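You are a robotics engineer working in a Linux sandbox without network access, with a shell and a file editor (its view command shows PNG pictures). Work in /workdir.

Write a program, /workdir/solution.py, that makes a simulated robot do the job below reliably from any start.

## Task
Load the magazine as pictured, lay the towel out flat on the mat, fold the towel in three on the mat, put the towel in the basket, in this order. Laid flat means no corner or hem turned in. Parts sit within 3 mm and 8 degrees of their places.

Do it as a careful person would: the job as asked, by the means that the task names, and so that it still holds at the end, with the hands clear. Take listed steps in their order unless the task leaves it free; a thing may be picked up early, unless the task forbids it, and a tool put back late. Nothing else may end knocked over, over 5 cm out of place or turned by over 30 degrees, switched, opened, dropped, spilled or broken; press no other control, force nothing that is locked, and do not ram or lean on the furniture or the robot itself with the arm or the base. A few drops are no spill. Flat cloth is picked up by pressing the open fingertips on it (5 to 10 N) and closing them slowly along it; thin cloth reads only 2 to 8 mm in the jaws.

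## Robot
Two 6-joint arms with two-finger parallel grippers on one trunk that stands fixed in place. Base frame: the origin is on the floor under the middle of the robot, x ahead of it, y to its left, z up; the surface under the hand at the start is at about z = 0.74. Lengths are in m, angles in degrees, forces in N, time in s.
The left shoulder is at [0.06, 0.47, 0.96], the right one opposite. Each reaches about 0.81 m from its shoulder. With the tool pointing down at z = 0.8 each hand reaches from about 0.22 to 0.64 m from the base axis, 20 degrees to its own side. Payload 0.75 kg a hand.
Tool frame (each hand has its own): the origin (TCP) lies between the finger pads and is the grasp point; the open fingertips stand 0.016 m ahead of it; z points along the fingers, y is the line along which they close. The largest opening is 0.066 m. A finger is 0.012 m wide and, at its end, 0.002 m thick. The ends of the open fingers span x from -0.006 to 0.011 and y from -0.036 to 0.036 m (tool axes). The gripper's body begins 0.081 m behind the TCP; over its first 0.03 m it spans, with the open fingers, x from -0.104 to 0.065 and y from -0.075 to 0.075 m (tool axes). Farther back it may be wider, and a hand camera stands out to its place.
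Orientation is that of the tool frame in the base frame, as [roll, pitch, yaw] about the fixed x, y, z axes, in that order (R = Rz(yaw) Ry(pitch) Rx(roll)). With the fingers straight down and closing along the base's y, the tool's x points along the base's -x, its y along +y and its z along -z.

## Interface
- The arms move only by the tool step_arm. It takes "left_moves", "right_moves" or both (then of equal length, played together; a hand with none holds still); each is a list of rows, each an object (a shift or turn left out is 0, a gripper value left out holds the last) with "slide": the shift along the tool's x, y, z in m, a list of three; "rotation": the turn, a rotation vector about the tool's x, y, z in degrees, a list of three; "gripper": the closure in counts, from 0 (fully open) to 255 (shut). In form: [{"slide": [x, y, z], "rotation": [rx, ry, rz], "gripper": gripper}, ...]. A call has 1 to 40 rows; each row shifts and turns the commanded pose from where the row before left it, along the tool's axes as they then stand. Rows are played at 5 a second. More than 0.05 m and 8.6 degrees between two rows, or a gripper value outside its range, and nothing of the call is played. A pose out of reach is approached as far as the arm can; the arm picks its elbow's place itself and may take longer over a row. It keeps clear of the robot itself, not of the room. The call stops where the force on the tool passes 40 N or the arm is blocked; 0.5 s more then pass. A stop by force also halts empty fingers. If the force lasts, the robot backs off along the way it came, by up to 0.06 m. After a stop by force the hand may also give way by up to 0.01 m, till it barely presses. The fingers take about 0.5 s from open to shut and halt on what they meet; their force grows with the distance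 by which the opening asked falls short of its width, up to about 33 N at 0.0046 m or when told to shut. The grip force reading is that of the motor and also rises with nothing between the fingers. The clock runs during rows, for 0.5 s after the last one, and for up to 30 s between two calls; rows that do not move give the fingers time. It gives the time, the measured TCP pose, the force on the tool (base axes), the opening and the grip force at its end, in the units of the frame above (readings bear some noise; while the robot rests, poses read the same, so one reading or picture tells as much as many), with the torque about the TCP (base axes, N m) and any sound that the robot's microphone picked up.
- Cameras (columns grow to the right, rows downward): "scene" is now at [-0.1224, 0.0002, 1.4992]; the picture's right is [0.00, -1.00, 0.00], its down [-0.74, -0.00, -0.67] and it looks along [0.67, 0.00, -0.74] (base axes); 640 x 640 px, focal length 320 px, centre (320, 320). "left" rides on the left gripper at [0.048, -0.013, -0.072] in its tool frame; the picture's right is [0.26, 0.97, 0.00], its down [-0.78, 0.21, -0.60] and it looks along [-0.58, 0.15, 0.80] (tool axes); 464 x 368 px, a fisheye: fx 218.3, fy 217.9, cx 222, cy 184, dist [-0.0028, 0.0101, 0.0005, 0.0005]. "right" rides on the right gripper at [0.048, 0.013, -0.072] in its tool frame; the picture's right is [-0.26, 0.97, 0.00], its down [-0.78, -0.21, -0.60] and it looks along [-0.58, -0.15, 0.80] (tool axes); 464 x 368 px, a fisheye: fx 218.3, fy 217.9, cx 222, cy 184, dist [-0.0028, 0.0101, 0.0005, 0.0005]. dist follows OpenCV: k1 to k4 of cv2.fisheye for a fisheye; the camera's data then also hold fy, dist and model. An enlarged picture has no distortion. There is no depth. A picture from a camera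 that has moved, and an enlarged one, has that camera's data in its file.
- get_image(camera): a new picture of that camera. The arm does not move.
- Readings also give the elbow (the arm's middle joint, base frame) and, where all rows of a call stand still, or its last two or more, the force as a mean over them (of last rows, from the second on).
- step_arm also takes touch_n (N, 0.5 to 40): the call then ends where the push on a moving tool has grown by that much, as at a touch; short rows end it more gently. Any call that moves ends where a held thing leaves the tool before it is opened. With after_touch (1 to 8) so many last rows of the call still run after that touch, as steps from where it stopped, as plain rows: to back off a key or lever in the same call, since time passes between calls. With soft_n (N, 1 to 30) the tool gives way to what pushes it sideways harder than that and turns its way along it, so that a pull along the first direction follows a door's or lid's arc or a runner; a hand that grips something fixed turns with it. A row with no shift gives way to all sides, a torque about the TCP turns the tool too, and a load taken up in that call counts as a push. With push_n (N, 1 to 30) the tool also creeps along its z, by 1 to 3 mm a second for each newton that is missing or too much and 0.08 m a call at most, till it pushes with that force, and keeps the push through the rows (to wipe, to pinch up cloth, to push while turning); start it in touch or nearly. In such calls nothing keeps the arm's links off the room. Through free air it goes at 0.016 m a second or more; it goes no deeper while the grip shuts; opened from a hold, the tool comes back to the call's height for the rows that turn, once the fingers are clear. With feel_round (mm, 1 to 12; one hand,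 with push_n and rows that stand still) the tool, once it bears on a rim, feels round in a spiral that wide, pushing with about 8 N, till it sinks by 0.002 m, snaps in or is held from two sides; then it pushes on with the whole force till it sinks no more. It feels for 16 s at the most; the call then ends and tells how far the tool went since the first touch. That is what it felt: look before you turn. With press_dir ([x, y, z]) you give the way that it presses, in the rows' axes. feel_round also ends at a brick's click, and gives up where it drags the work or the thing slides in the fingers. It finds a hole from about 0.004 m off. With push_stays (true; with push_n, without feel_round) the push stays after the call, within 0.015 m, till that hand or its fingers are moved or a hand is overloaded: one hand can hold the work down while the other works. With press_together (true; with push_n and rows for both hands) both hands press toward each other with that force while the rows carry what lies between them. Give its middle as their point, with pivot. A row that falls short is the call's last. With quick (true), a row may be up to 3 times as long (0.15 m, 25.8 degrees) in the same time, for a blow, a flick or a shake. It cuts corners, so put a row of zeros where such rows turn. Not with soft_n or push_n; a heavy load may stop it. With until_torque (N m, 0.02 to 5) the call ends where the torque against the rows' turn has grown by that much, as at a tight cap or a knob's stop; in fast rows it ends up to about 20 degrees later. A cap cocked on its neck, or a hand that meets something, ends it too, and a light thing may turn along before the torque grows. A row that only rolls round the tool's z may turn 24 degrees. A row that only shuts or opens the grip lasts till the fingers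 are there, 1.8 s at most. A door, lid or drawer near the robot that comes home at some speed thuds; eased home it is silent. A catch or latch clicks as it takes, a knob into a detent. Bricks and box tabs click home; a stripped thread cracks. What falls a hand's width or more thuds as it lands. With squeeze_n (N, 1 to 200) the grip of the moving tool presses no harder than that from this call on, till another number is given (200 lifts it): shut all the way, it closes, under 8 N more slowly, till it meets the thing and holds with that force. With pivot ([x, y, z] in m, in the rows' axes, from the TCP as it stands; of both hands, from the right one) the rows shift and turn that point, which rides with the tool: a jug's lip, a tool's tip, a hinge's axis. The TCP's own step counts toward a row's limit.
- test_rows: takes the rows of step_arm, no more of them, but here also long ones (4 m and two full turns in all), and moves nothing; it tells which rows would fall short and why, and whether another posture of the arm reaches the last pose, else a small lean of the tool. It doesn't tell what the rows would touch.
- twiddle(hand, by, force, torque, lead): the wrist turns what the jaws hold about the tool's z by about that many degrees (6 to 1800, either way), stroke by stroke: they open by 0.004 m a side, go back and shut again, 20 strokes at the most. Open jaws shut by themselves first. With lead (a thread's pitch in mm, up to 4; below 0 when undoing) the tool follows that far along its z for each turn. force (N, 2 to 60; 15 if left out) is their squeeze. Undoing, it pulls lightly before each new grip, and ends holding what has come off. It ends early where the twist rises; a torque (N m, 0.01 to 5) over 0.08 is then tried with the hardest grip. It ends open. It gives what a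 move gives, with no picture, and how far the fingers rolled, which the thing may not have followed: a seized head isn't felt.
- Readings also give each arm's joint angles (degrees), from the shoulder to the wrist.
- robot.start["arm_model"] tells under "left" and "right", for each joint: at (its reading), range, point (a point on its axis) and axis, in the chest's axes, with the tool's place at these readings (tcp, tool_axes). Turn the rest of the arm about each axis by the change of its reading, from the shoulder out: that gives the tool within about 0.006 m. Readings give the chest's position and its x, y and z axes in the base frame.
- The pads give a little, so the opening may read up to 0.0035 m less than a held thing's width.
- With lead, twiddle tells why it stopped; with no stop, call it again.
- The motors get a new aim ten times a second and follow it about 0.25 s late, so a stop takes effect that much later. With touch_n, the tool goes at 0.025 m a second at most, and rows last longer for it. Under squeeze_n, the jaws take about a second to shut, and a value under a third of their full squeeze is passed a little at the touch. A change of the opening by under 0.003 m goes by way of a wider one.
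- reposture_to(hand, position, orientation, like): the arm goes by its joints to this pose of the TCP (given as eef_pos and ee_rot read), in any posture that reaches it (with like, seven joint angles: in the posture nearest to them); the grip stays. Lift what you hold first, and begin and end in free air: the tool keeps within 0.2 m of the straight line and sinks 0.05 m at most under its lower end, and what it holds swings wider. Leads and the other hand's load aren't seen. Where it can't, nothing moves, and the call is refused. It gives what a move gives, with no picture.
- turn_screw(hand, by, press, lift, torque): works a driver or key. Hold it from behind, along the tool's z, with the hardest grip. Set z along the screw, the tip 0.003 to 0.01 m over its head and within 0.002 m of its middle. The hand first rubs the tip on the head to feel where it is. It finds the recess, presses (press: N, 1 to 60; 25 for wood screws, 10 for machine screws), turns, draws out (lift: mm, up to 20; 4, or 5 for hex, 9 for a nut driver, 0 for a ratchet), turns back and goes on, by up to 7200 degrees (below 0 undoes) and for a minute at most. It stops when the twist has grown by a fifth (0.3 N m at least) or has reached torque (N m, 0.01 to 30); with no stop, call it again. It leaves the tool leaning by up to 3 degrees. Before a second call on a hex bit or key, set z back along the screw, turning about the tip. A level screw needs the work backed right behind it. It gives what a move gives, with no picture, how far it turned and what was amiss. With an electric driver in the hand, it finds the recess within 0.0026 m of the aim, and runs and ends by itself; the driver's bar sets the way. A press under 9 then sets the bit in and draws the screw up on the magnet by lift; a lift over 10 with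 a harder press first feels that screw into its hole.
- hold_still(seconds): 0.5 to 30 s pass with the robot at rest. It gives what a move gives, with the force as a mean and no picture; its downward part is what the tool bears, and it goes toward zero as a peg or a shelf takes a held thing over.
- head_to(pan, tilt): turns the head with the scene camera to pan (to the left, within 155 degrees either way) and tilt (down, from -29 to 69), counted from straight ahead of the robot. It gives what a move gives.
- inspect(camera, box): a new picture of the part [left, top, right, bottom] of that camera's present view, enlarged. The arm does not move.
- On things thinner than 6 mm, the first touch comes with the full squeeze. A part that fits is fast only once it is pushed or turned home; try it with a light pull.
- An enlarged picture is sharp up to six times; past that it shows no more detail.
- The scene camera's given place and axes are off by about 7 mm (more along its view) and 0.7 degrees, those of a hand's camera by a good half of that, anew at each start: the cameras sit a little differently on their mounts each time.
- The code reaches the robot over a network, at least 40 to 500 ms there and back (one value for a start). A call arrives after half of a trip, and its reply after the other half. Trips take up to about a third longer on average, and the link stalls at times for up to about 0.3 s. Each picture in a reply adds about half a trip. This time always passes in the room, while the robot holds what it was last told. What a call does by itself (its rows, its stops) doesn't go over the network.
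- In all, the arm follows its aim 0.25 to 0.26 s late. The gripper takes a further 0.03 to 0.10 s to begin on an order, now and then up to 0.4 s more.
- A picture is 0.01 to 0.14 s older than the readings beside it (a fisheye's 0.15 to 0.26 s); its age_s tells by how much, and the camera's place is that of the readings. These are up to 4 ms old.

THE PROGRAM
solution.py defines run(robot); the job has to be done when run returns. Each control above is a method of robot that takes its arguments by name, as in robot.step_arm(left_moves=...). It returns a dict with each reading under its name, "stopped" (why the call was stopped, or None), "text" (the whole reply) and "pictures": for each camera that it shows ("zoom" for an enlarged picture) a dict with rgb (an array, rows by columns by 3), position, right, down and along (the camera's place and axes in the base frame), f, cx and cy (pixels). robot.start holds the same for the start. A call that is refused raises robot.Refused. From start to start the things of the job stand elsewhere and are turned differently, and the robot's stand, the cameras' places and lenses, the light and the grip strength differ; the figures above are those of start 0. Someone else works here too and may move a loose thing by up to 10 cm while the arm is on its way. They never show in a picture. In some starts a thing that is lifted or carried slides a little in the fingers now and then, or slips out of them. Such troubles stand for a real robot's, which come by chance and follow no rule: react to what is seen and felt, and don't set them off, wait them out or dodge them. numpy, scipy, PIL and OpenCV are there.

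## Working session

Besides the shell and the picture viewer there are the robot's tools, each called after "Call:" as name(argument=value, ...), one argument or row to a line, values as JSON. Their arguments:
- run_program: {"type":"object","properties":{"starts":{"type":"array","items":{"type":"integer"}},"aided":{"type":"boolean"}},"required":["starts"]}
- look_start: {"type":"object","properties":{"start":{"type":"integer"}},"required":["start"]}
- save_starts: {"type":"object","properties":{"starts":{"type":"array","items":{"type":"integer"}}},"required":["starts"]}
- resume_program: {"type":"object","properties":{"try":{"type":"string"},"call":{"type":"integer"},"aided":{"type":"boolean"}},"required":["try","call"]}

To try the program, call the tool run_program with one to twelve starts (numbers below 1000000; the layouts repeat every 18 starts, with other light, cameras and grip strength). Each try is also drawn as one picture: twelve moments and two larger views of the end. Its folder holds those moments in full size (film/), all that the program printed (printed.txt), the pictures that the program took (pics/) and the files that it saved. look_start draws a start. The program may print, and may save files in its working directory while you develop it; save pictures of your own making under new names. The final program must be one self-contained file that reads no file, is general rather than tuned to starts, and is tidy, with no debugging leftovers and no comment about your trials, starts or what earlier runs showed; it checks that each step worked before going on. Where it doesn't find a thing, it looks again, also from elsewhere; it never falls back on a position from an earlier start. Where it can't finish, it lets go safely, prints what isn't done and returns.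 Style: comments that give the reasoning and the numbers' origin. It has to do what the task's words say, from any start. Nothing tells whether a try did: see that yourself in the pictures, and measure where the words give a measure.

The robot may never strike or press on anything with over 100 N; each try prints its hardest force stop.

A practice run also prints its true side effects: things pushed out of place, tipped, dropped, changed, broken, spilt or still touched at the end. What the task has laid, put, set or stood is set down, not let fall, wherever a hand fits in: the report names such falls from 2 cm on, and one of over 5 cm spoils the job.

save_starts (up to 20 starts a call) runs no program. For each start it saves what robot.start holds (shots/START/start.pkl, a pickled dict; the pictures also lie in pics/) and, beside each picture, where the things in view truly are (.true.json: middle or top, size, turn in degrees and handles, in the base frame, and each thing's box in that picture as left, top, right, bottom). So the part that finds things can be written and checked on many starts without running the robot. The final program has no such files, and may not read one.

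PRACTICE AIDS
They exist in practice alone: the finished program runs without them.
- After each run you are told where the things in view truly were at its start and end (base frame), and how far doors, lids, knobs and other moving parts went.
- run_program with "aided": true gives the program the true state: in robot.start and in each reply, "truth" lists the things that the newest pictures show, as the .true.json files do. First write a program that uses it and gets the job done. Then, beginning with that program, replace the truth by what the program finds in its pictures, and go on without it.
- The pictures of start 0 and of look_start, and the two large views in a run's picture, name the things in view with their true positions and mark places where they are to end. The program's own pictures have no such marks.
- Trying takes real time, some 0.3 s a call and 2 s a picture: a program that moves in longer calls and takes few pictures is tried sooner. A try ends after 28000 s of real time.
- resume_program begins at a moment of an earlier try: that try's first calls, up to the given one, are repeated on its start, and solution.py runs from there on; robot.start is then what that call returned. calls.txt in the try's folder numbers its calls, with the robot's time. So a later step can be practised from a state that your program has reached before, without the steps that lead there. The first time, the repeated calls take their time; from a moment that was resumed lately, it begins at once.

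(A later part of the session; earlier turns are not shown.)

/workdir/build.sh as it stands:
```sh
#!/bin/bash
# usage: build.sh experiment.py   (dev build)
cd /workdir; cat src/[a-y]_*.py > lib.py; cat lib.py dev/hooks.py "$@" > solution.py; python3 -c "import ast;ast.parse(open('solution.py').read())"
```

View /workdir/m.png

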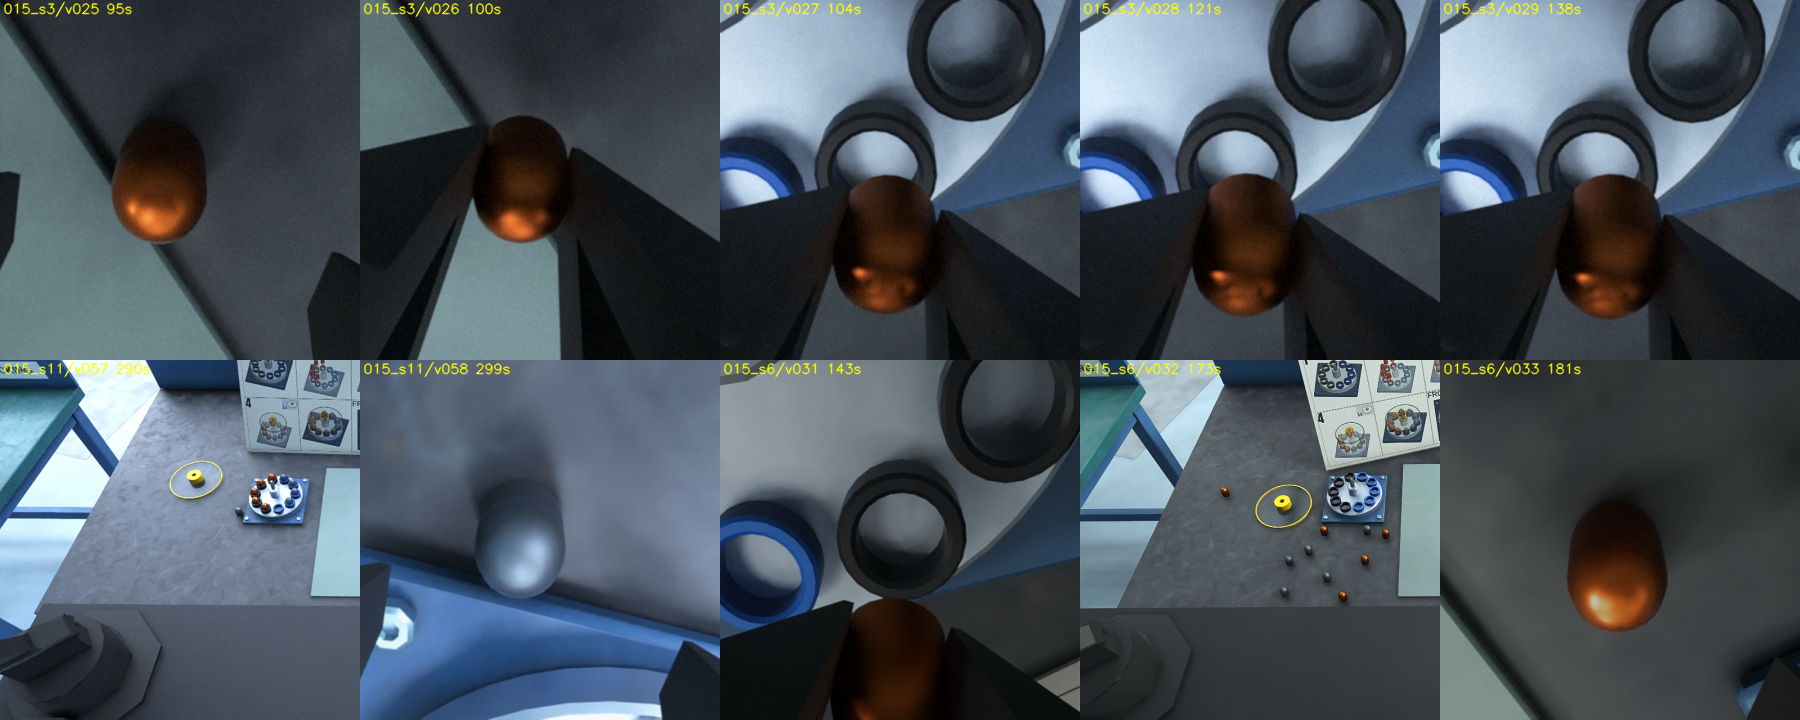

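```bash
cd /workdir; wc -l src/*.py dev/hooks.py dv.py; cat src/a_geometry.py src/b_arm.py
```

```text
  194 src/a_geometry.py
  340 src/b_arm.py
  206 src/c_calibration.py
  305 src/d_room.py
  358 src/e_magazine.py
   88 dev/hooks.py
   43 dv.py
 1534 total
import cv2
import numpy as np
from scipy import ndimage
from scipy.optimize import least_squares
from scipy.spatial.transform import Rotation

# ----------------------------------------------------------------------------
# Geometry and cameras
# ----------------------------------------------------------------------------

TABLE_Z = 0.740                 # the task gives the working surface's height
MAT_Z = TABLE_Z + 0.004         # the mat is a 4 mm sheet ...
MAT_SIDE = 0.36                 # ... and square, which makes it the calibration target
UP = np.array([0.0, 0.0, 1.0])
DOWN = np.diag([-1.0, 1.0, -1.0])   # fingers straight down, closing along the base's y


class Trouble(Exception):
    """A step could not be done or did not work."""


class OutOfReach(Trouble):
    """The arm has no posture for a pose."""


def norm(v, axis=-1):
    return np.linalg.norm(v, axis=axis)


def unit(v):
    v = np.asarray(v, float)
    return v / np.maximum(norm(v), 1e-12)[..., None]


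def at_height(p, z):
    return np.array([p[0], p[1], z])


def heading(v):
    """Direction of a vector on the table, in degrees."""
    return np.degrees(np.arctan2(v[1], v[0]))


def direction(angle):
    return np.array([np.cos(np.radians(angle)), np.sin(np.radians(angle)), 0.0])


def wrap(angle, period=360):
    return (angle + period / 2) % period - period / 2


def turn(vector):
    """Rotation matrix of a rotation vector in radians."""
    return cv2.Rodrigues(np.asarray(vector, float))[0]


def turn_vector(R):
    return Rotation.from_matrix(R).as_rotvec()


def rot_y(a):
    c, s = np.cos(a), np.sin(a)
    return np.array([[c, 0, s], [0, 1, 0], [-s, 0, c]])


def rot_z(a):
    c, s = np.cos(a), np.sin(a)
    return np.array([[c, -s, 0], [s, c, 0], [0, 0, 1]])


def pointing(yaw, lean=0.0):
    """Tool axes with level jaws: the hand's camera looks towards `yaw`, and the
    fingers lean from straight down towards that side by `lean` (degrees)."""
    return rot_z(np.radians(yaw)) @ rot_y(np.radians(-lean)) @ DOWN


def sample(image, pixels):
    """Bilinear samples of an image at any array of (column, row); 0 outside."""
    flat = pixels.reshape(-1, 2).astype(np.float32)
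    count = len(flat)
    grid = np.vstack([flat, np.zeros((1024 - count % 1024, 2), np.float32)]).reshape(-1, 1024, 2)
    out = cv2.remap(image, grid, None, cv2.INTER_LINEAR)
    return out.reshape(-1, *image.shape[2:])[:count].reshape(*pixels.shape[:-1], *image.shape[2:])


def blur(image, sigma):
    return cv2.GaussianBlur(image.astype(np.float32), (0, 0), sigma)


def disc(radius):
    return cv2.getStructuringElement(cv2.MORPH_ELLIPSE, (2 * radius + 1, 2 * radius + 1))


def outlines(mask):
    found = cv2.findContours(mask.astype(np.uint8), cv2.RETR_EXTERNAL, cv2.CHAIN_APPROX_NONE)[0]
    return [c[:, 0] for c in sorted(found, key=cv2.contourArea, reverse=True)]


def robust(residuals):
    """Residuals whose squares sum to the Cauchy loss, so that outliers count little."""
    return np.sign(residuals) * np.sqrt(np.log1p(residuals ** 2))


class View:
    """A picture with its camera: place p, axes R (columns: right, down, along) and lens."""

    def __init__(self, picture):
        self.rgb = np.asarray(picture["rgb"], np.uint8)
        self.p = np.array(picture["position"], float)
        u, _, vt = np.linalg.svd(np.array([picture[k] for k in ("right", "down", "along")], float).T)
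        self.R = u @ vt
        self.f = np.array([picture["f"], picture.get("fy", picture["f"])], float)
        # The given centre counts from the picture's corner, arrays from the first pixel's middle.
        self.c = np.array([picture["cx"], picture["cy"]], float) - 0.5
        self.dist = picture["dist"] if picture.get("model") == "fisheye" else None

    def _stretch(self, angle):
        k, s = self.dist, angle * angle
        return 1 + s * (k[0] + s * (k[1] + s * (k[2] + s * k[3])))

    def project(self, points):
        q = (np.asarray(points, float) - self.p) @ self.R
        if self.dist is None:
            return self.c + self.f * q[..., :2] / np.maximum(q[..., 2:], 1e-4)
        r = np.maximum(norm(q[..., :2]), 1e-9)
        angle = np.arctan2(r, q[..., 2])
        return self.c + self.f * q[..., :2] * (angle * self._stretch(angle) / r)[..., None]

    def bearings(self, pixels):
        """Unit rays through pixels, in the camera's own axes."""
        m = (np.asarray(pixels, float) - self.c) / self.f
        if self.dist is None:
            return unit(np.concatenate([m, np.ones_like(m[..., :1])], -1))
        r = np.maximum(norm(m), 1e-9)
        angle = r
        for _ in range(6):
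            angle = r / self._stretch(angle)
        return np.concatenate([m * (np.sin(angle) / r)[..., None], np.cos(angle)[..., None]], -1)

    def rays(self, pixels):
        return self.bearings(pixels) @ self.R.T

    def on_plane(self, pixels, z):
        """Where the rays through pixels meet the level plane at height z."""
        d = self.rays(pixels)
        return self.p + d * ((z - self.p[2]) / d[..., 2])[..., None]

    def inside(self, pixels, margin=0):
        size = np.array(self.rgb.shape[1::-1])
        return np.all((pixels >= margin) & (pixels <= size - 1 - margin), axis=-1)


class Plan:
    """A square grid on a level plane, for redrawing a picture as seen from above."""

    def __init__(self, centre, half, cell):
        self.cell = cell
        self.size = int(round(2 * half / cell)) + 1
        self.origin = np.array([centre[0] - half, centre[1] - half])

    def points(self, cells, z):
        cells = np.asarray(cells, float)
        return np.concatenate([self.origin + cells * self.cell, np.full_like(cells[..., :1], z)], -1)

    def cells(self, points):
        return (np.asarray(points, float)[..., :2] - self.origin) / self.cell

    def grid(self, z):
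        return self.points(np.dstack(np.meshgrid(np.arange(self.size), np.arange(self.size))), z)

    def draw(self, view, z, image=None):
        pixels = view.project(self.grid(z)).astype(np.float32)
        return cv2.remap(view.rgb if image is None else image, pixels, None, cv2.INTER_LINEAR)


class Rectangle:
    """A level rectangle: its middle, the heading of its first side and both side lengths."""

    def __init__(self, centre, yaw, size):
        self.centre, self.yaw, self.size = np.array(centre, float), yaw, np.array(size, float)
        self.axes = np.array([direction(yaw), direction(yaw + 90)])

    def point(self, local):
        return self.centre + np.asarray(local, float) @ self.axes

    def local(self, points):
        return (np.asarray(points, float) - self.centre) @ self.axes.T

    def corners(self):
        return self.point(np.array([[1, 1], [1, -1], [-1, -1], [-1, 1]]) * self.size / 2)

    def outside(self, points):
        """How far points lie outside the rectangle; below 0 inside."""
        return np.max(np.abs(self.local(points)) - self.size / 2, axis=-1)


# ----------------------------------------------------------------------------
# The arms
# ----------------------------------------------------------------------------

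# All poses below are those of the point between the finger ends. In the tool's axes the
# ends stand 0.016 ahead of the TCP and span x from -0.006 to 0.011 (robot's data).
FINGER_END = np.array([0.0025, 0.0, 0.016])
CAMERA_MOUNT = np.array([0.0483, -0.0128, -0.0724])     # the left hand's; the right's is mirrored
MAX_OPENING = 0.066
ROW_TIME = 0.2


class Arm:
    """Kinematics of one arm, and the errors that lie between its readings and its true pose.

    Joint angles are in radians and signed alike for both arms, so that the tool's axes are
    Rz(a0) Ry(a1 + a2) Rz(a3) Ry(a4) Rz(a5).
    """

    def __init__(self, name, start):
        model = start["arm_model"][name]
        used = [0, 1, 3, 4, 5, 6]           # the model's third joint is a fixed dummy
        self.name, self.side = name, 1 if name == "left" else -1
        self.signs = np.array([-self.side, 1, 1, -self.side, 1, -self.side])
        self.limits = np.sort(np.radians(np.array(model["range"])[used]) * self.signs[:, None], axis=1)
        shoulder, elbow, wrist = (np.array(model["point"][j]) for j in (1, 3, 5))
        self.shoulder = shoulder + start["chest position"]
        self.upper, self.fore = norm(elbow - shoulder), norm(wrist - elbow)
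        self.hand = norm(np.array(model["tcp"]) - wrist)
        # The upper arm is cranked: it leans further than the shoulder's angle says.
        forward = direction(self.signs[0] * model["at"][0])
        self.crank = (np.arctan2((elbow - shoulder) @ forward, (elbow - shoulder)[2])
                      - np.radians(model["at"][1]))
        # Stay 12 degrees short of the stretched elbow, where small errors have no answer.
        self.limits[2, 0] = self.crank + np.radians(12)
        self.offsets = np.zeros(6)          # true minus read joint angles
        self.shift = np.zeros(3)            # the shoulder's error in the mat's frame
        self.mount = np.zeros(6)            # the camera's error on its mount (shift, turn)
        # The TCP's reading is about a millimetre off the place that is given for the camera
        # on its mount; it is brought into line with that.
        self.bias, self.camera = np.zeros(3), View(start["pictures"][name])
        self.read(start)
        self.bias = self.tcp[0] + self.tcp[1] @ (CAMERA_MOUNT * [1, self.side, 1]) - self.camera.p
        self.read(start)
        # From here on this is the camera in the tool's axes.
        self.camera.p, self.camera.R = CAMERA_MOUNT * [1, self.side, 1] - FINGER_END, self.tcp[1].T @ self.camera.R
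        self.command = self.chain(self.joints)[:2]      # the pose that the rows build on
        self.goal = self.joints + self.offsets          # the true joints last aimed for
        self.drift = np.zeros(6)            # the way each joint last moved, -1 to 1
        self.trim = np.zeros(6)             # what fine positioning has added to the command

    def read(self, reply):
        coarse = np.radians(np.delete(reply[self.name + "_joint angles"], 2)) * self.signs
        R = Rotation.from_euler("xyz", reply[self.name + "_ee_rot"], degrees=True).as_matrix()
        self.tcp = reply[self.name + "_eef_pos"] - self.bias, R
        # The pose is read more finely than the joints: one least-squares step carries that over.
        p, R_coarse, axes, points = self.chain(coarse)
        jacobian = np.vstack([np.cross(axes, p - points).T / 1e-4, axes.T / 1e-3, np.eye(6) / 1e-3])
        error = np.r_[(self.tcp[0] - p) / 1e-4, turn_vector(R @ R_coarse.T) / 1e-3, np.zeros(6)]
        self.joints = coarse + np.linalg.lstsq(jacobian, error, rcond=None)[0]
        self.opening = reply[self.name + "_grip_width"]
        self.force = np.array(reply[self.name + "_contact_force"], float)

    def chain(self, a):
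        """TCP, tool axes, and each joint's axis with a point on it."""
        waist = rot_z(a[0])
        fore = waist @ rot_y(a[1] + a[2])
        rolled = fore @ rot_z(a[3])
        R = rolled @ rot_y(a[4]) @ rot_z(a[5])
        elbow = self.shoulder + self.upper * (waist @ rot_y(a[1] + self.crank))[:, 2]
        wrist = elbow + self.fore * fore[:, 2]
        axes = np.array([UP, waist[:, 1], waist[:, 1], fore[:, 2], rolled[:, 1], R[:, 2]])
        points = np.array([self.shoulder, self.shoulder, elbow, wrist, wrist, wrist])
        return wrist + self.hand * R[:, 2], R, axes, points

    def pose_of(self, true_joints):
        p, R = self.chain(true_joints)[:2]
        return p + self.shift + R @ FINGER_END, R

    def pose(self):
        """Where the finger ends truly are."""
        return self.pose_of(self.joints + self.offsets)

    def aim(self):
        """Where the finger ends were last sent."""
        return self.pose_of(self.goal)

    def solve(self, p, R, near=None):
        """True joints for a pose. The wrist's posture is the one nearest to `near`;
        without it, the one with the forearm rolled least."""
        reach = np.asarray(p, float) - R @ FINGER_END - self.hand * R[:, 2] - self.shift - self.shoulder
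        cosine = (reach @ reach - self.upper ** 2 - self.fore ** 2) / (2 * self.upper * self.fore)
        if abs(cosine) >= 1:
            raise OutOfReach("the %s arm is too short" % self.name)
        bend = np.arccos(cosine)
        lean = (np.arctan2(norm(reach[:2]), reach[2])
                - np.arctan2(self.fore * np.sin(bend), self.upper + self.fore * cosine))
        waist = np.arctan2(reach[1], reach[0])
        W = (rot_z(waist) @ rot_y(lean + bend)).T @ R
        a = np.array([waist, lean - self.crank, bend + self.crank, np.arctan2(W[1, 2], W[0, 2]),
                      np.arccos(np.clip(W[2, 2], -1, 1)), np.arctan2(W[2, 1], -W[2, 0])])
        both = a, wrap(a * [1, 1, 1, 1, -1, 1] + [0, 0, 0, np.pi, 0, np.pi], 2 * np.pi)
        if near is None:
            a = min(both, key=lambda b: abs(b[3]))
        else:
            a = min((near + wrap(b - near, 2 * np.pi) for b in both), key=lambda b: norm(b - near))
        # Four degrees are kept free for the friction allowance.
        margin = np.radians([4, 4, 0, 4, 4, 4])
        if np.any(a - self.offsets < self.limits[:, 0] + margin) or np.any(a - self.offsets > self.limits[:, 1] - margin):
            raise OutOfReach("a joint of the %s arm is at its end" % self.name)
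        return a

    def reaches(self, p, R):
        try:
            self.solve(p, R)
        except OutOfReach:
            return False
        return True

    def leaned_out(self, p, R, most=50):
        """R with the fingers leaned away from the shoulder just enough to reach p, or None.
        1 cm of reach is kept in hand for corrections."""
        outward = unit(at_height(p - self.shoulder, 0))
        for lean in range(0, most + 1, 2):
            leaned = turn(np.radians(lean) * np.cross(outward, UP)) @ R
            if self.reaches(p + 0.01 * outward, leaned):
                return leaned
        return None

    def lag(self, a, drift):
        """Command minus resting angle for joints that have moved the way `drift` says.

        A joint sags under the weight beyond it (link masses estimated from the arm's size) and
        sticks within a band that grows with that load. The degrees below are a linear fit of
        the resting errors to that torque and the direction of approach.
        """
        p, R, axes, points = self.chain(a)
        weights = [(0.8, (points[1] + points[2]) / 2), (0.7, (points[2] + points[3]) / 2), (0.9, p - 0.13 * R[:, 2])]
        load = np.array([sum(9.81 * mass * (axes[j] @ np.cross(points[j] - centre, UP))
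                             for mass, centre in weights[min(max(j, 1), 3) - 1:]) for j in range(6)])
        middle = np.array([0, -0.09, -0.34, 0, 0.05, 0]) - [0, 0.183, 0, 2.0, 0.7, 0] * load
        band = np.array([0.15, 0.5, 0.37, 0.05, 0.17, 0.15]) + [0, 0.085, 0, 0, 0, 0] * np.abs(load)
        return np.radians(middle + drift * band)

    def command_for(self, true_joints, drift):
        """The TCP command that brings the arm to rest at these joints."""
        a = true_joints - self.offsets + self.lag(true_joints, drift) + self.trim
        a[2] = max(a[2], self.crank + np.radians(9))
        return self.chain(a)[:2]

    def place_camera(self, p, R, joints, errors=None):
        """A hand camera's true place and axes from those that were read at `joints`."""
        offsets, shift, mount = errors or (self.offsets, self.shift, self.mount)
        (p0, R0), (p1, R1) = self.chain(joints)[:2], self.chain(joints + offsets)[:2]
        change = R1 @ R0.T
        return p1 + shift + change @ (p + R @ mount[:3] - p0), change @ R @ turn(mount[3:])


def rows_between(start, end, count):
    """`count` equal rows that carry the commanded pose from `start` to `end`."""
    (p0, R), (p1, R1) = start, end
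    spin = turn_vector(R.T @ R1) / count
    rows = []
    for _ in range(count):
        rows.append({"slide": (R.T @ (p1 - p0) / count).tolist(), "rotation": np.degrees(spin).tolist()})
        R = R @ turn(spin)
    return rows


def closure(opening):
    """Gripper counts for an opening in metres."""
    return int(np.clip(round(255 * (1 - opening / MAX_OPENING)), 0, 255))


class Rig:
    """The robot, moved and seen in true coordinates."""

    def __init__(self, robot):
        self.robot = robot
        self.left, self.right = Arm("left", robot.start), Arm("right", robot.start)
        self.arms = (self.left, self.right)
        self.scene = None                   # the latest whole picture of the head's camera
        self.head_fix = np.zeros(3), np.eye(3)
        self.reply = robot.start

    def take(self, reply):
        self.reply = reply
        for arm in self.arms:
            arm.read(reply)
        return reply

    # --- motion ---

    def anchor(self, arm):
        """Make the commanded pose known again, by sending the arm to where it is."""
        joints, arm.trim = arm.joints + arm.offsets, np.zeros(6)
        p, R = arm.command_for(joints, np.zeros(6))
        self.take(self.robot.reposture_to(
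            hand=arm.name, position=p.tolist(),
            orientation=Rotation.from_matrix(R).as_euler("xyz", degrees=True).tolist(),
            like=np.insert(np.degrees(arm.joints * arm.signs), 2, 0).tolist()))
        arm.command, arm.goal, arm.drift = (p, R), joints, np.zeros(6)

    def leg(self, arm, start, end, count, swing):
        """True joints along one leg: a straight line, or with `swing` even turns of the joints."""
        shares = np.arange(1, count + 1) / count
        if swing:
            return [start + share * (arm.solve(*end) - start) for share in shares]
        p0, R0 = arm.pose_of(start)
        spin = turn_vector(R0.T @ end[1])
        path = [start]
        for share in shares:
            path.append(arm.solve(p0 + share * (end[0] - p0), R0 @ turn(share * spin), path[-1]))
        return path[1:]

    def move(self, paths, speed=0.2, swing=False, opening=None, rest=0, **options):
        """Take arms through their waypoints (p, R) in step; returns why it stopped, or None.

        `opening` is set at the start, and `rest` rows stand still at the end.
        """
        tracks = {arm: [arm.goal] for arm in paths}
        for index in range(len(next(iter(paths.values())))):
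            ends = {arm: (np.asarray(path[index][0], float), path[index][1]) for arm, path in paths.items()}
            count = 1
            for arm, end in ends.items():
                start = tracks[arm][-1]
                sweep = np.abs(self.leg(arm, start, end, 1 if swing else 6, swing)[-1] - start).max()
                # 7 degrees a row keep every joint within its speed.
                count = max(count, norm(end[0] - arm.pose_of(start)[0]) / (speed * ROW_TIME), np.degrees(sweep) / 7)
            for arm, end in ends.items():
                tracks[arm] += self.leg(arm, tracks[arm][-1], end, int(np.ceil(count)), swing)
        for arm, track in tracks.items():
            if np.abs(track[-1] - track[0]).max() > np.radians(8):
                arm.trim = np.zeros(6)      # it holds only near the place where it was found
        openings = [opening] + [None] * (len(track) - 2)
        return self.play({arm: track[1:] for arm, track in tracks.items()}, openings, rest, **options)

    def go(self, arm, p, R=None, **options):
        return self.move({arm: [(p, arm.aim()[1] if R is None else R)]}, **options)

    def play(self, tracks, openings, rest, **options):
        """Turn joint tracks into rows, with an allowance for each joint's friction, and play them."""
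        rows = {arm: [] for arm in tracks}
        now = {arm: (arm.command, arm.goal, arm.drift) for arm in tracks}
        for index, opening in enumerate(openings):
            following, parts = {}, 1
            for arm, track in tracks.items():
                command, goal, drift = now[arm]
                # A joint counts as having turned round after a quarter of a degree.
                drift = np.clip(drift + np.degrees(track[index] - goal) / 0.125, -1, 1)
                target = arm.command_for(track[index], drift)
                following[arm] = target, track[index], drift
                parts = max(parts, norm(target[0] - command[0]) / 0.049,
                            np.degrees(norm(turn_vector(command[1].T @ target[1]))) / 8.4)
            for arm in tracks:
                new = rows_between(now[arm][0], following[arm][0], int(np.ceil(parts)))
                if opening is not None:
                    new[0]["gripper"] = closure(opening[arm] if isinstance(opening, dict) else opening)
                rows[arm] += new
            now = following
        for arm in tracks:
            rows[arm] += [{"slide": [0.0, 0.0, 0.0]}] * rest
        total = len(rows[arm])
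        size = int(np.ceil(total / np.ceil(total / 40)))
        for first in range(0, total, size):
            reply = self.take(self.robot.step_arm(
                **{arm.name + "_moves": rows[arm][first:first + size] for arm in tracks}, **options))
            short = [text for key, text in reply.items() if "short" in key]
            if reply["stopped"] or short:
                for arm in tracks:
                    self.anchor(arm)
                return reply["stopped"] or short[0]
        for arm in tracks:
            arm.command, arm.goal, arm.drift = now[arm]
        return None

    def correct(self, arm):
        """Add what each joint still lacks to its command; good while they go on the same way."""
        arm.trim += np.clip(arm.goal - arm.offsets - arm.joints, -0.01, 0.01)

    def grip(self, arms, opening, rows=1, rest=2, **options):
        """Change the opening evenly over some rows while the arms hold their aim."""
        starts = {arm: arm.opening for arm in arms}
        openings = [{arm: starts[arm] + (opening - starts[arm]) * (k + 1) / rows for arm in arms} for k in range(rows)]
        return self.play({arm: [arm.goal] * rows for arm in arms}, openings, rest, **options)

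    def pinch(self, arms, rows=10, **options):
        """Press the open finger ends on the cloth with 7 N and shut them in 2 s, as the task advises."""
        moves = {}
        for arm in arms:
            counts = [closure(arm.opening)] * 6 + list(np.linspace(closure(arm.opening), 255, rows + 1)[1:]) + [255] * 3
            moves[arm.name + "_moves"] = [{"gripper": int(count)} for count in counts]
        self.take(self.robot.step_arm(**moves, push_n=7, **options))
        for arm in arms:
            self.anchor(arm)

    # --- pictures ---

    def _correct(self, view, arm):
        if arm is None:
            view.p, view.R = view.p + self.head_fix[0], self.head_fix[1] @ view.R
        else:
            view.raw = view.p, view.R, arm.joints
            view.p, view.R = arm.place_camera(*view.raw)
        return view

    def look(self, arm=None):
        """A whole picture from a hand's camera, or without an arm from the head's."""
        name = arm.name if arm else "scene"
        view = self._correct(View(self.robot.get_image(camera=name)["pictures"][name]), arm)
        if arm is None:
            self.scene = view
        return view

    def enlarge(self, box, arm=None):
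        reply = self.robot.inspect(camera=arm.name if arm else "scene", box=[int(round(b)) for b in box])
        return self._correct(View(reply["pictures"]["zoom"]), arm)

    def look_at(self, points):
        """The head's enlarged picture of the smallest square that shows all these points."""
        pixels = self.scene.project(points)
        low, high = pixels.min(0), pixels.max(0)
        width = self.scene.rgb.shape[1]
        half = min((high - low).max() / 2, width / 2)
        centre = np.clip((low + high) / 2, half, width - half)
        return self.enlarge([*(centre - half), *(centre + half)])

    def look_over(self, centre, half):
        """The head's enlarged picture of a level square."""
        return self.look_at(Rectangle(centre, 0, [2 * half, 2 * half]).corners())

    def close_up(self, arm, point, radius):
        """A hand's enlarged picture of the space around a point."""
        p, R = arm.pose()
        point = R.T @ (point - p)
        half = min(arm.camera.f[0] * radius / norm(point - arm.camera.p), 150)
        centre = np.clip(arm.camera.project(point), half, np.array(arm.camera.rgb.shape[1::-1]) - half)
        return self.enlarge([*(centre - half), *(centre + half)], arm)
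```

```bash
cd /workdir; cat src/e_magazine.py
```

```text
# ----------------------------------------------------------------------------
# Loading the magazine
# ----------------------------------------------------------------------------

# A tip is a short cylinder under a dome; the cover is a clear disc with a yellow rim and hub.
TIP_RADIUS, TIP_SHANK = 0.008, 0.015
TIP_HEIGHT = TIP_SHANK + TIP_RADIUS
COVER_RADIUS, HUB_RADIUS, HUB_HEIGHT, HOLE_RADIUS = 0.062, 0.0172, 0.020, 0.0057


def tip_outline(base, axis, eye):
    """Points and outward normals of a tip's outline as seen from `eye`, for one or many bases.
    The first 9 are on the dome, the next 9 on the foot, the last 6 on the sides."""
    base = np.asarray(base, float)[..., None, :]
    sight = unit(eye - base - TIP_SHANK / 2 * axis)
    side = unit(np.cross(axis, sight))
    angles = np.radians(np.linspace(10, 170, 9))[:, None]
    front = np.cross(side, axis) * np.where(sight @ axis < 0, -1, 1)[..., None]
    dome = np.cos(angles) * side + np.sin(angles) * np.cross(sight, side)
    foot = np.cos(angles) * side + np.sin(angles) * front
    flanks = np.array([[-1], [1]] * 3) * side
    heights = TIP_SHANK * np.r_[[1] * 9, [0] * 9, 0.2, 0.2, 0.5, 0.5, 0.8, 0.8][:, None]
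    points = base + heights * axis + TIP_RADIUS * np.concatenate([dome, foot, flanks], -2)
    return points, np.concatenate([dome, unit(np.cos(angles) * side - np.sin(angles) * np.cross(sight, side)), flanks], -2)


def tip_scores(view, bases, axis=UP):
    """How well a tip's outline fits the picture at each base, from 0 to 1: the colour must
    change across the outline all round, and be alike just outside it."""
    scale = view.f[0] / norm(bases.mean(0) - view.p)
    image = np.log(blur(view.rgb, max(0.0006 * scale, 0.7)) + 8)
    points, normals = tip_outline(bases, axis, view.p)
    pixels = view.project(points + 0.0045 * normals)
    inner, outer = (sample(image, view.project(points + step * normals)) for step in (-0.0015, 0.0015))
    step, beyond = norm(inner - outer), norm(sample(image, pixels) - outer)
    return (np.clip((step - beyond) / 0.25, -0.5, 1) * view.inside(pixels)).mean(-1)


def is_copper(view, base, axis=UP):
    points = base + np.linspace(0.3, 0.9, 7)[:, None] * TIP_HEIGHT * axis
    r, g, b = sample(blur(view.rgb, 1.5), view.project(points)).mean(0)
    return r > 1.35 * b


def hidden_pixels(view, room, cover):
    """Mask of the picture's parts that show the magazine, the card or the cover's hub."""
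    magazine, card = room.magazine, room.card
    plate = Rectangle(at_height(magazine.centre, PLATE_Z), magazine.yaw, [PLATE_SIDE] * 2).corners()
    circle = np.array([direction(a) for a in range(0, 360, 20)])
    foot = card.corners()[:2]
    solids = [np.vstack([plate, plate - 0.008 * UP]),
              np.vstack([magazine.centre + 0.06 * circle + z * UP for z in (-0.012, 0.011)]),
              np.vstack([foot, foot + CARD_HEIGHT * (UP + np.tan(CARD_LEAN) * card.axes[0])])]
    if cover is not None:
        solids.append(np.vstack([cover + HUB_RADIUS * circle + z * UP for z in (0, HUB_HEIGHT)]))
    mask = np.zeros(view.rgb.shape[:2], np.uint8)
    for solid in solids:
        cv2.fillConvexPoly(mask, cv2.convexHull(np.round(view.project(solid)).astype(np.int32)), 1)
    return mask


def find_tips(view, room, cover, centre, half):
    """The upright tips on a square of the table, best first."""
    plan = Plan(centre, half, 0.002)
    bases = plan.grid(TABLE_Z)
    scores = tip_scores(view, bases.reshape(-1, 3)).reshape(plan.size, -1).astype(np.float32)
    scores[sample(hidden_pixels(view, room, cover), view.project(bases + TIP_SHANK * UP)) > 0] = 0
    tips = []
    while scores.max() > 0.66:
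        cell = cv2.minMaxLoc(scores)[3]
        tips.append(Part(plan.points(cell, TABLE_Z), "plain" if is_copper(view, plan.points(cell, TABLE_Z)) else "coated"))
        cv2.circle(scores, cell, 7, 0, -1)
    return tips


def yellowness(rgb):
    r, g, b = np.moveaxis(blur(rgb, 0.8), -1, 0)
    return np.clip((np.minimum(r, 1.3 * g) - b) / (r + b + 30) - 2 * np.maximum(r - 1.5 * g, 0) / (r + 30), 0, 1)


def find_cover(view, centre, half, z=TABLE_Z):
    """The middle of the cover's underside on a level square, by its yellow rim and hub, or None."""
    plan = Plan(centre, half, 0.001)
    yellow = yellowness(view.rgb)
    radius = norm(np.dstack(np.meshgrid(*[np.arange(-70, 71) * plan.cell] * 2)))

    def mean(height, inner, outer):
        ring = ((radius >= inner) & (radius < outer)).astype(np.float32)
        return cv2.filter2D(plan.draw(view, z + height, yellow), -1, ring / ring.sum())

    rim = mean(0.003, COVER_RADIUS - 0.0015, COVER_RADIUS + 0.0015) - mean(0.003, COVER_RADIUS + 0.005, COVER_RADIUS + 0.008)
    _, score, _, cell = cv2.minMaxLoc(np.minimum(rim, mean(HUB_HEIGHT, 0.007, 0.013)))
    return plan.points(cell, z) if score > 0.08 else None


YAWS = np.arange(-150, 91, 15)      # what the left wrist reaches all over its side


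class Part:
    """A loose part that stands on its foot: a plain or a coated tip, or the cover."""

    def __init__(self, foot, kind):
        self.foot, self.kind, self.is_tip = foot, kind, kind != "cover"
        self.radius, self.height = (TIP_RADIUS, TIP_HEIGHT) if self.is_tip else (HUB_RADIUS, HUB_HEIGHT)

    def grip(self, lean):
        """From the foot to the finger ends. A tip is held as low as leaves the fingers' lower
        corners over the cup's rim when it is nearly home; the hub, clear of the cover's disc."""
        return ((0.010 if self.is_tip else 0.008) + 0.006 * abs(np.sin(np.radians(lean)))) * UP

    def locate(self, view, foot, reach, held=False):
        """The foot's place by the part's outline near `foot`, or None."""
        if self.is_tip:
            points, normals = tip_outline(foot, UP, view.p)
            used = np.r_[1:8, 10:17] if held else slice(None)       # the fingers hide the flanks
            shift, share = place_outline(view, points[used], normals[used], reach, False)
        else:
            # The hub's light top, against its hole and against the ground beyond it.
            ways = np.array([direction(heading(foot - view.p) + a) for a in range(-180, 180, 15)])
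            far = ways[9:16]
            shift, share = place_outline(view, foot + HUB_HEIGHT * UP + np.vstack([HOLE_RADIUS * ways, HUB_RADIUS * far]),
                                         np.vstack([ways, -far]), reach, True)
        return foot + shift if share > 0.45 else None

    def carrying(self, magazine, goal, yaws, lean):
        """The hand's poses that carry the part to over its place: low, so that it has little
        way to fall, and round the pin."""
        centre = magazine.centre
        distance, first = norm((self.foot - centre)[:2]), heading(self.foot - centre)
        # 1 cm over standing tips; then 7 mm over those in their cups, or over the pin.
        low = max(TABLE_Z + TIP_HEIGHT + 0.010, self.foot[2] + 0.015)
        high, rise = (CUP_FLOOR_Z + TIP_HEIGHT + 0.007, 0.09) if self.is_tip else (PIN_Z + 0.007, 0.09)
        feet = [at_height(self.foot, low)]
        if distance > rise + (0.03 if self.is_tip else 0.07):
            feet.append(at_height(centre + (rise + (0.02 if self.is_tip else 0.06)) * direction(first), low))
        if not self.is_tip:
            feet.append(at_height(feet[-1], CUP_FLOOR_Z + TIP_HEIGHT))
        feet.append(at_height(centre + min(distance, rise) * direction(first), high))
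        swing = wrap(heading(goal - centre) - first)
        if self.is_tip and abs(swing) > 60:
            feet.append(at_height(centre + 0.055 * direction(first + swing / 2), high))
        feet = np.array(feet + [at_height(goal, high)])
        way = np.r_[0, np.cumsum(norm(np.diff(feet, axis=0)) + 1e-6)]
        return [(foot + self.grip(lean), pointing(np.interp(gone, [0, way[-1]], yaws), lean)) for foot, gone in zip(feet, way)]


def fit_cup(view, cup, R):
    """A cup's place by those edges that a hand over it, with axes R, leaves in sight; or None."""
    ways = np.array([direction(heading(R[:, 0]) + a) for a in range(-66, 67, 11)] * 2)
    outward = np.repeat([1, -1], 13)
    points = cup + np.repeat([CUP_OUTER, CUP_INNER], 13)[:, None] * ways
    # A wall that faces the camera is bounded by its foot, any other by its rim.
    points[:, 2] = np.where(np.sum((view.p - points) * ways, 1) * outward > 0, CUP_FLOOR_Z + 0.0005, CUP_RIM_Z - 0.001)
    shift, share = place_outline(view, points, outward[:, None] * ways, 0.006, True)
    return cup + shift if share > 0.6 else None


class Loader:
    """Loads the magazine with the left hand as its card shows: the plain (copper) tips into
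    the black cups, the coated (grey) ones into the blue cups, then the cover onto the pin."""

    def __init__(self, rig, room):
        self.rig, self.room, self.arm, self.magazine = rig, room, rig.left, room.magazine
        self.filled, self.tips, self.cover = set(), [], None
        self.shifts = []            # where the hand's camera saw cups, against the head's

    def free_cups(self, kind):
        """Farthest first: the near ones leave most freedom for tips that are awkward to take."""
        cups = [k for k in range(CUP_COUNT) if k not in self.filled and self.magazine.blue[k] == (kind == "coated")]
        return sorted(cups, key=lambda k: -norm(self.magazine.cups[k] - self.arm.shoulder))

    def note_obstacles(self):
        feet = [tip.foot for tip in self.tips] + [self.magazine.cups[k] for k in self.filled]
        self.room.posts = [(foot, TIP_RADIUS, foot[2] + TIP_HEIGHT, TIP_RADIUS) for foot in feet]
        if self.cover is not None:
            foot = self.cover.foot
            self.room.posts += [(foot, HUB_RADIUS, foot[2] + HUB_HEIGHT, 0), (foot, COVER_RADIUS + 0.002, foot[2] + 0.006, 0)]

    def survey(self):
        """Find the loose parts anew: with the head, and behind the magazine with the hand."""
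        rig, room, arm = self.rig, self.room, self.arm
        withdraw(rig, room, arm)
        middle = room.mat.centre + [0.02, 0.42, 0]
        view = rig.look_over(middle, 0.32)
        cover = find_cover(view, middle, 0.4)
        self.cover = None if cover is None else Part(cover, "cover")
        found = find_tips(view, room, cover, middle, 0.34)
        wanted = {kind: len(self.free_cups(kind)) for kind in ("plain", "coated")}

        def best(kind):
            return [tip for tip in found if tip.kind == kind][:wanted[kind]]

        self.tips = best("plain") + best("coated")
        self.note_obstacles()
        if len(self.tips) < sum(wanted.values()):
            p = at_height(self.magazine.centre, TABLE_Z + 0.17)
            travel(rig, room, arm, p, arm.leaned_out(p, pointing(0, 22)), MAX_OPENING)
            behind = self.magazine.centre + [0.08, 0.02, 0]
            found += [tip for tip in find_tips(rig.close_up(arm, behind, 0.16), room, cover, behind, 0.12)
                      if all(norm(tip.foot - other.foot) > 0.014 for other in found)]
            self.tips = best("plain") + best("coated")
            self.note_obstacles()

    def stances(self, part, foot, lean, spare):
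        """The yaws, each with a cost, at which the hand fits round the part at this foot."""
        arm, p, outward = self.arm, foot + part.grip(lean), heading(foot - self.arm.shoulder)
        found = []
        for yaw in YAWS:
            R = pointing(yaw, lean)
            if all(arm.reaches(p + step, R) for step in (0.008 * direction(outward), 0.035 * UP)):
                free = self.room.clearance(p, R, 2 * part.radius + spare, skip=part.foot)
                if free > 0.002:
                    # Narrow gaps count against a yaw, and so does a nearly straight wrist, which turns wildly.
                    straight = max(15 - np.degrees(abs(arm.solve(p, R)[4])), 0)
                    found.append((abs(wrap(yaw - outward)) + 8000 * max(0.008 - free, 0) + 5 * straight, yaw))
        return found

    def plan(self, part, goal):
        """The hand's yaws at the part and at its place, and its lean, which has to be the same at
        both; None if there are none. Upright fingers that face away from the shoulder are best."""
        for lean in sorted(range(-24, 37, 4), key=lambda lean: abs(lean) + 10 * (lean < 0)):
            places = self.stances(part, goal, lean, 0.008)
            picks = self.stances(part, part.foot, lean, 0.014) if places else []
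            pairs = sorted((cost + other + abs(pick - place) / 2, pick, place) for cost, pick in picks for other, place in places)
            for _, *yaws in pairs[:8]:
                joints = self.arm.solve(part.foot + part.grip(lean), pointing(yaws[0], lean))
                if self.room.passable(self.arm, joints, part.carrying(self.magazine, goal, yaws, lean), 2 * part.radius, part.foot):
                    return yaws, lean
        return None

    def holds(self, part):
        """The jaws read up to 3.5 mm less than what they hold (robot's data)."""
        return abs(self.arm.opening - 2 * part.radius + 0.0015) < 0.003

    def pick(self, part, yaw, lean):
        """Look at the part from just over it, take it and lift it 15 mm. Returns its foot in
        the tool's axes, or None if it is not there or not held."""
        rig, arm, grip = self.rig, self.arm, part.grip(lean)
        travel(rig, self.room, arm, part.foot + (part.height + 0.014) * UP, pointing(yaw, lean), min(2 * part.radius + 0.028, MAX_OPENING))
        view = rig.close_up(arm, part.foot + 0.01 * UP, part.radius + 0.022)
        if part.is_tip:
            seen = [tip.foot for tip in find_tips(view, self.room, None, part.foot, 0.012) if tip.kind == part.kind]
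            foot = part.locate(view, seen[0], 0.002) if seen else None
        else:
            foot = part.locate(view, part.foot, 0.01)
        if foot is None:
            return None
        part.foot = foot
        rig.go(arm, foot + grip + 0.012 * UP, speed=0.06, opening=2 * part.radius + 0.014)
        rig.correct(arm)
        rig.go(arm, foot + grip, speed=0.04)
        p, R = arm.pose()
        held = R.T @ (foot - p) * [1, 0, 1]         # the jaws centre it between them
        rig.grip([arm], 0.0, rest=3)
        if self.holds(part):
            rig.go(arm, foot + grip + 0.015 * UP, speed=0.08, rest=1)
            p, R = arm.pose()
            seen = part.locate(rig.close_up(arm, p + R @ held + 0.01 * UP, part.radius + 0.022), p + R @ held, 0.005, held=True)
            if self.holds(part):
                return held if seen is None else R.T @ (seen - p)
        self.let_go(part)
        return None

    def let_go(self, part):
        rig, arm = self.rig, self.arm
        above = arm.aim()[0] + 0.025 * UP
        rig.grip([arm], 2 * part.radius + 0.009, rest=1)
        # The robot stops once when it notices that the part stays behind.
        if rig.go(arm, above, speed=0.06):
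            rig.go(arm, above, speed=0.06)

    def insert(self, part, held, goal, mouth):
        """Lower the held part's foot through the height `mouth` to `goal`; True once it is there."""
        rig, arm = self.rig, self.arm
        hand = goal - arm.aim()[1] @ held

        def short_by(z):
            p, R = arm.pose()
            return (p + R @ held)[2] - z

        for z in (mouth + 0.011, mouth + 0.003):
            rig.go(arm, hand + (z - goal[2]) * UP, speed=0.04)
            rig.correct(arm)
        # In steps of about 1 cm, so that a part that has caught is pressed with a few newtons only.
        for z in np.linspace(mouth, goal[2], int(round((mouth - goal[2]) / 0.012)) + 1)[1:]:
            if rig.go(arm, hand + (z - goal[2]) * UP, speed=0.025) or short_by(z) > 0.0035:
                rig.take(rig.robot.step_arm(left_moves=[{"slide": [0.0, 0.0, 0.0]}] * 3, push_n=8, feel_round=5,
                                            press_dir=(arm.tcp[1].T @ -UP).tolist()))
                rig.anchor(arm)
                break
        return short_by(goal[2]) < 0.0035

    def move(self, part, goal, yaws, lean):
        """Take a part to its place; True if it was let go there."""
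        rig, arm = self.rig, self.arm
        held = self.pick(part, yaws[0], lean)
        if held is None:
            return False
        path = part.carrying(self.magazine, goal, yaws, lean)
        stopped = rig.move({arm: path}, speed=0.15, rest=1)
        for _ in range(3):
            if stopped or not self.holds(part):
                break
            if part.is_tip:
                cup = fit_cup(rig.close_up(arm, goal + 0.02 * UP, 0.032), goal, arm.pose()[1])
                if cup is not None:
                    self.shifts.append(cup - goal)
            shift = self.shifts[-1] if part.is_tip and cup is not None else np.median(self.shifts or [np.zeros(3)], axis=0)
            if self.insert(part, held, goal + shift + (0.0015 if part.is_tip else 0) * UP, CUP_RIM_Z if part.is_tip else PIN_Z):
                arrived = self.holds(part)
                self.let_go(part)
                return arrived
            stopped = rig.move({arm: path[-1:]}, speed=0.05, rest=1)
        if self.holds(part):
            # It would not go in: back to where it stood, to be taken anew.
            rig.move({arm: path[::-1] + [(part.foot - path[0][1] @ held, path[0][1])]}, speed=0.06)
        self.let_go(part)
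        return False

    def load(self, kind):
        """Fill the free cups for one kind of tip."""
        for _ in range(12):
            cups = self.free_cups(kind)
            if not cups:
                return
            tips = sorted((tip for tip in self.tips if tip.kind == kind), key=lambda tip: -norm(tip.foot - self.arm.shoulder))
            jobs = ((tip, k, self.plan(tip, self.magazine.cups[k])) for k in cups for tip in tips)
            tip, k, plan = next((job for job in jobs if job[2]), (None, None, None))
            if plan and self.move(tip, self.magazine.cups[k], *plan):
                self.filled.add(k)
                self.tips.remove(tip)
                self.note_obstacles()
            else:
                self.survey()
        raise Trouble("not all %s tips are in the magazine" % kind)

    def close(self):
        """Put the cover on, and see that it lies on the post."""
        goal = at_height(self.magazine.centre, POST_Z)
        for _ in range(4):
            plan = self.cover and self.plan(self.cover, goal)
            if plan and self.move(self.cover, goal, *plan):
                self.cover.foot = goal
                self.note_obstacles()
            withdraw(self.rig, self.room, self.arm)
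            seen = find_cover(self.rig.look_over(goal, 0.1), goal, 0.09, POST_Z)
            if seen is not None and norm(seen - goal) < 0.005:
                return
            self.survey()
        raise Trouble("the cover is not on the magazine")

    def run(self):
        self.survey()
        self.load("plain")
        self.load("coated")
        self.close()
```

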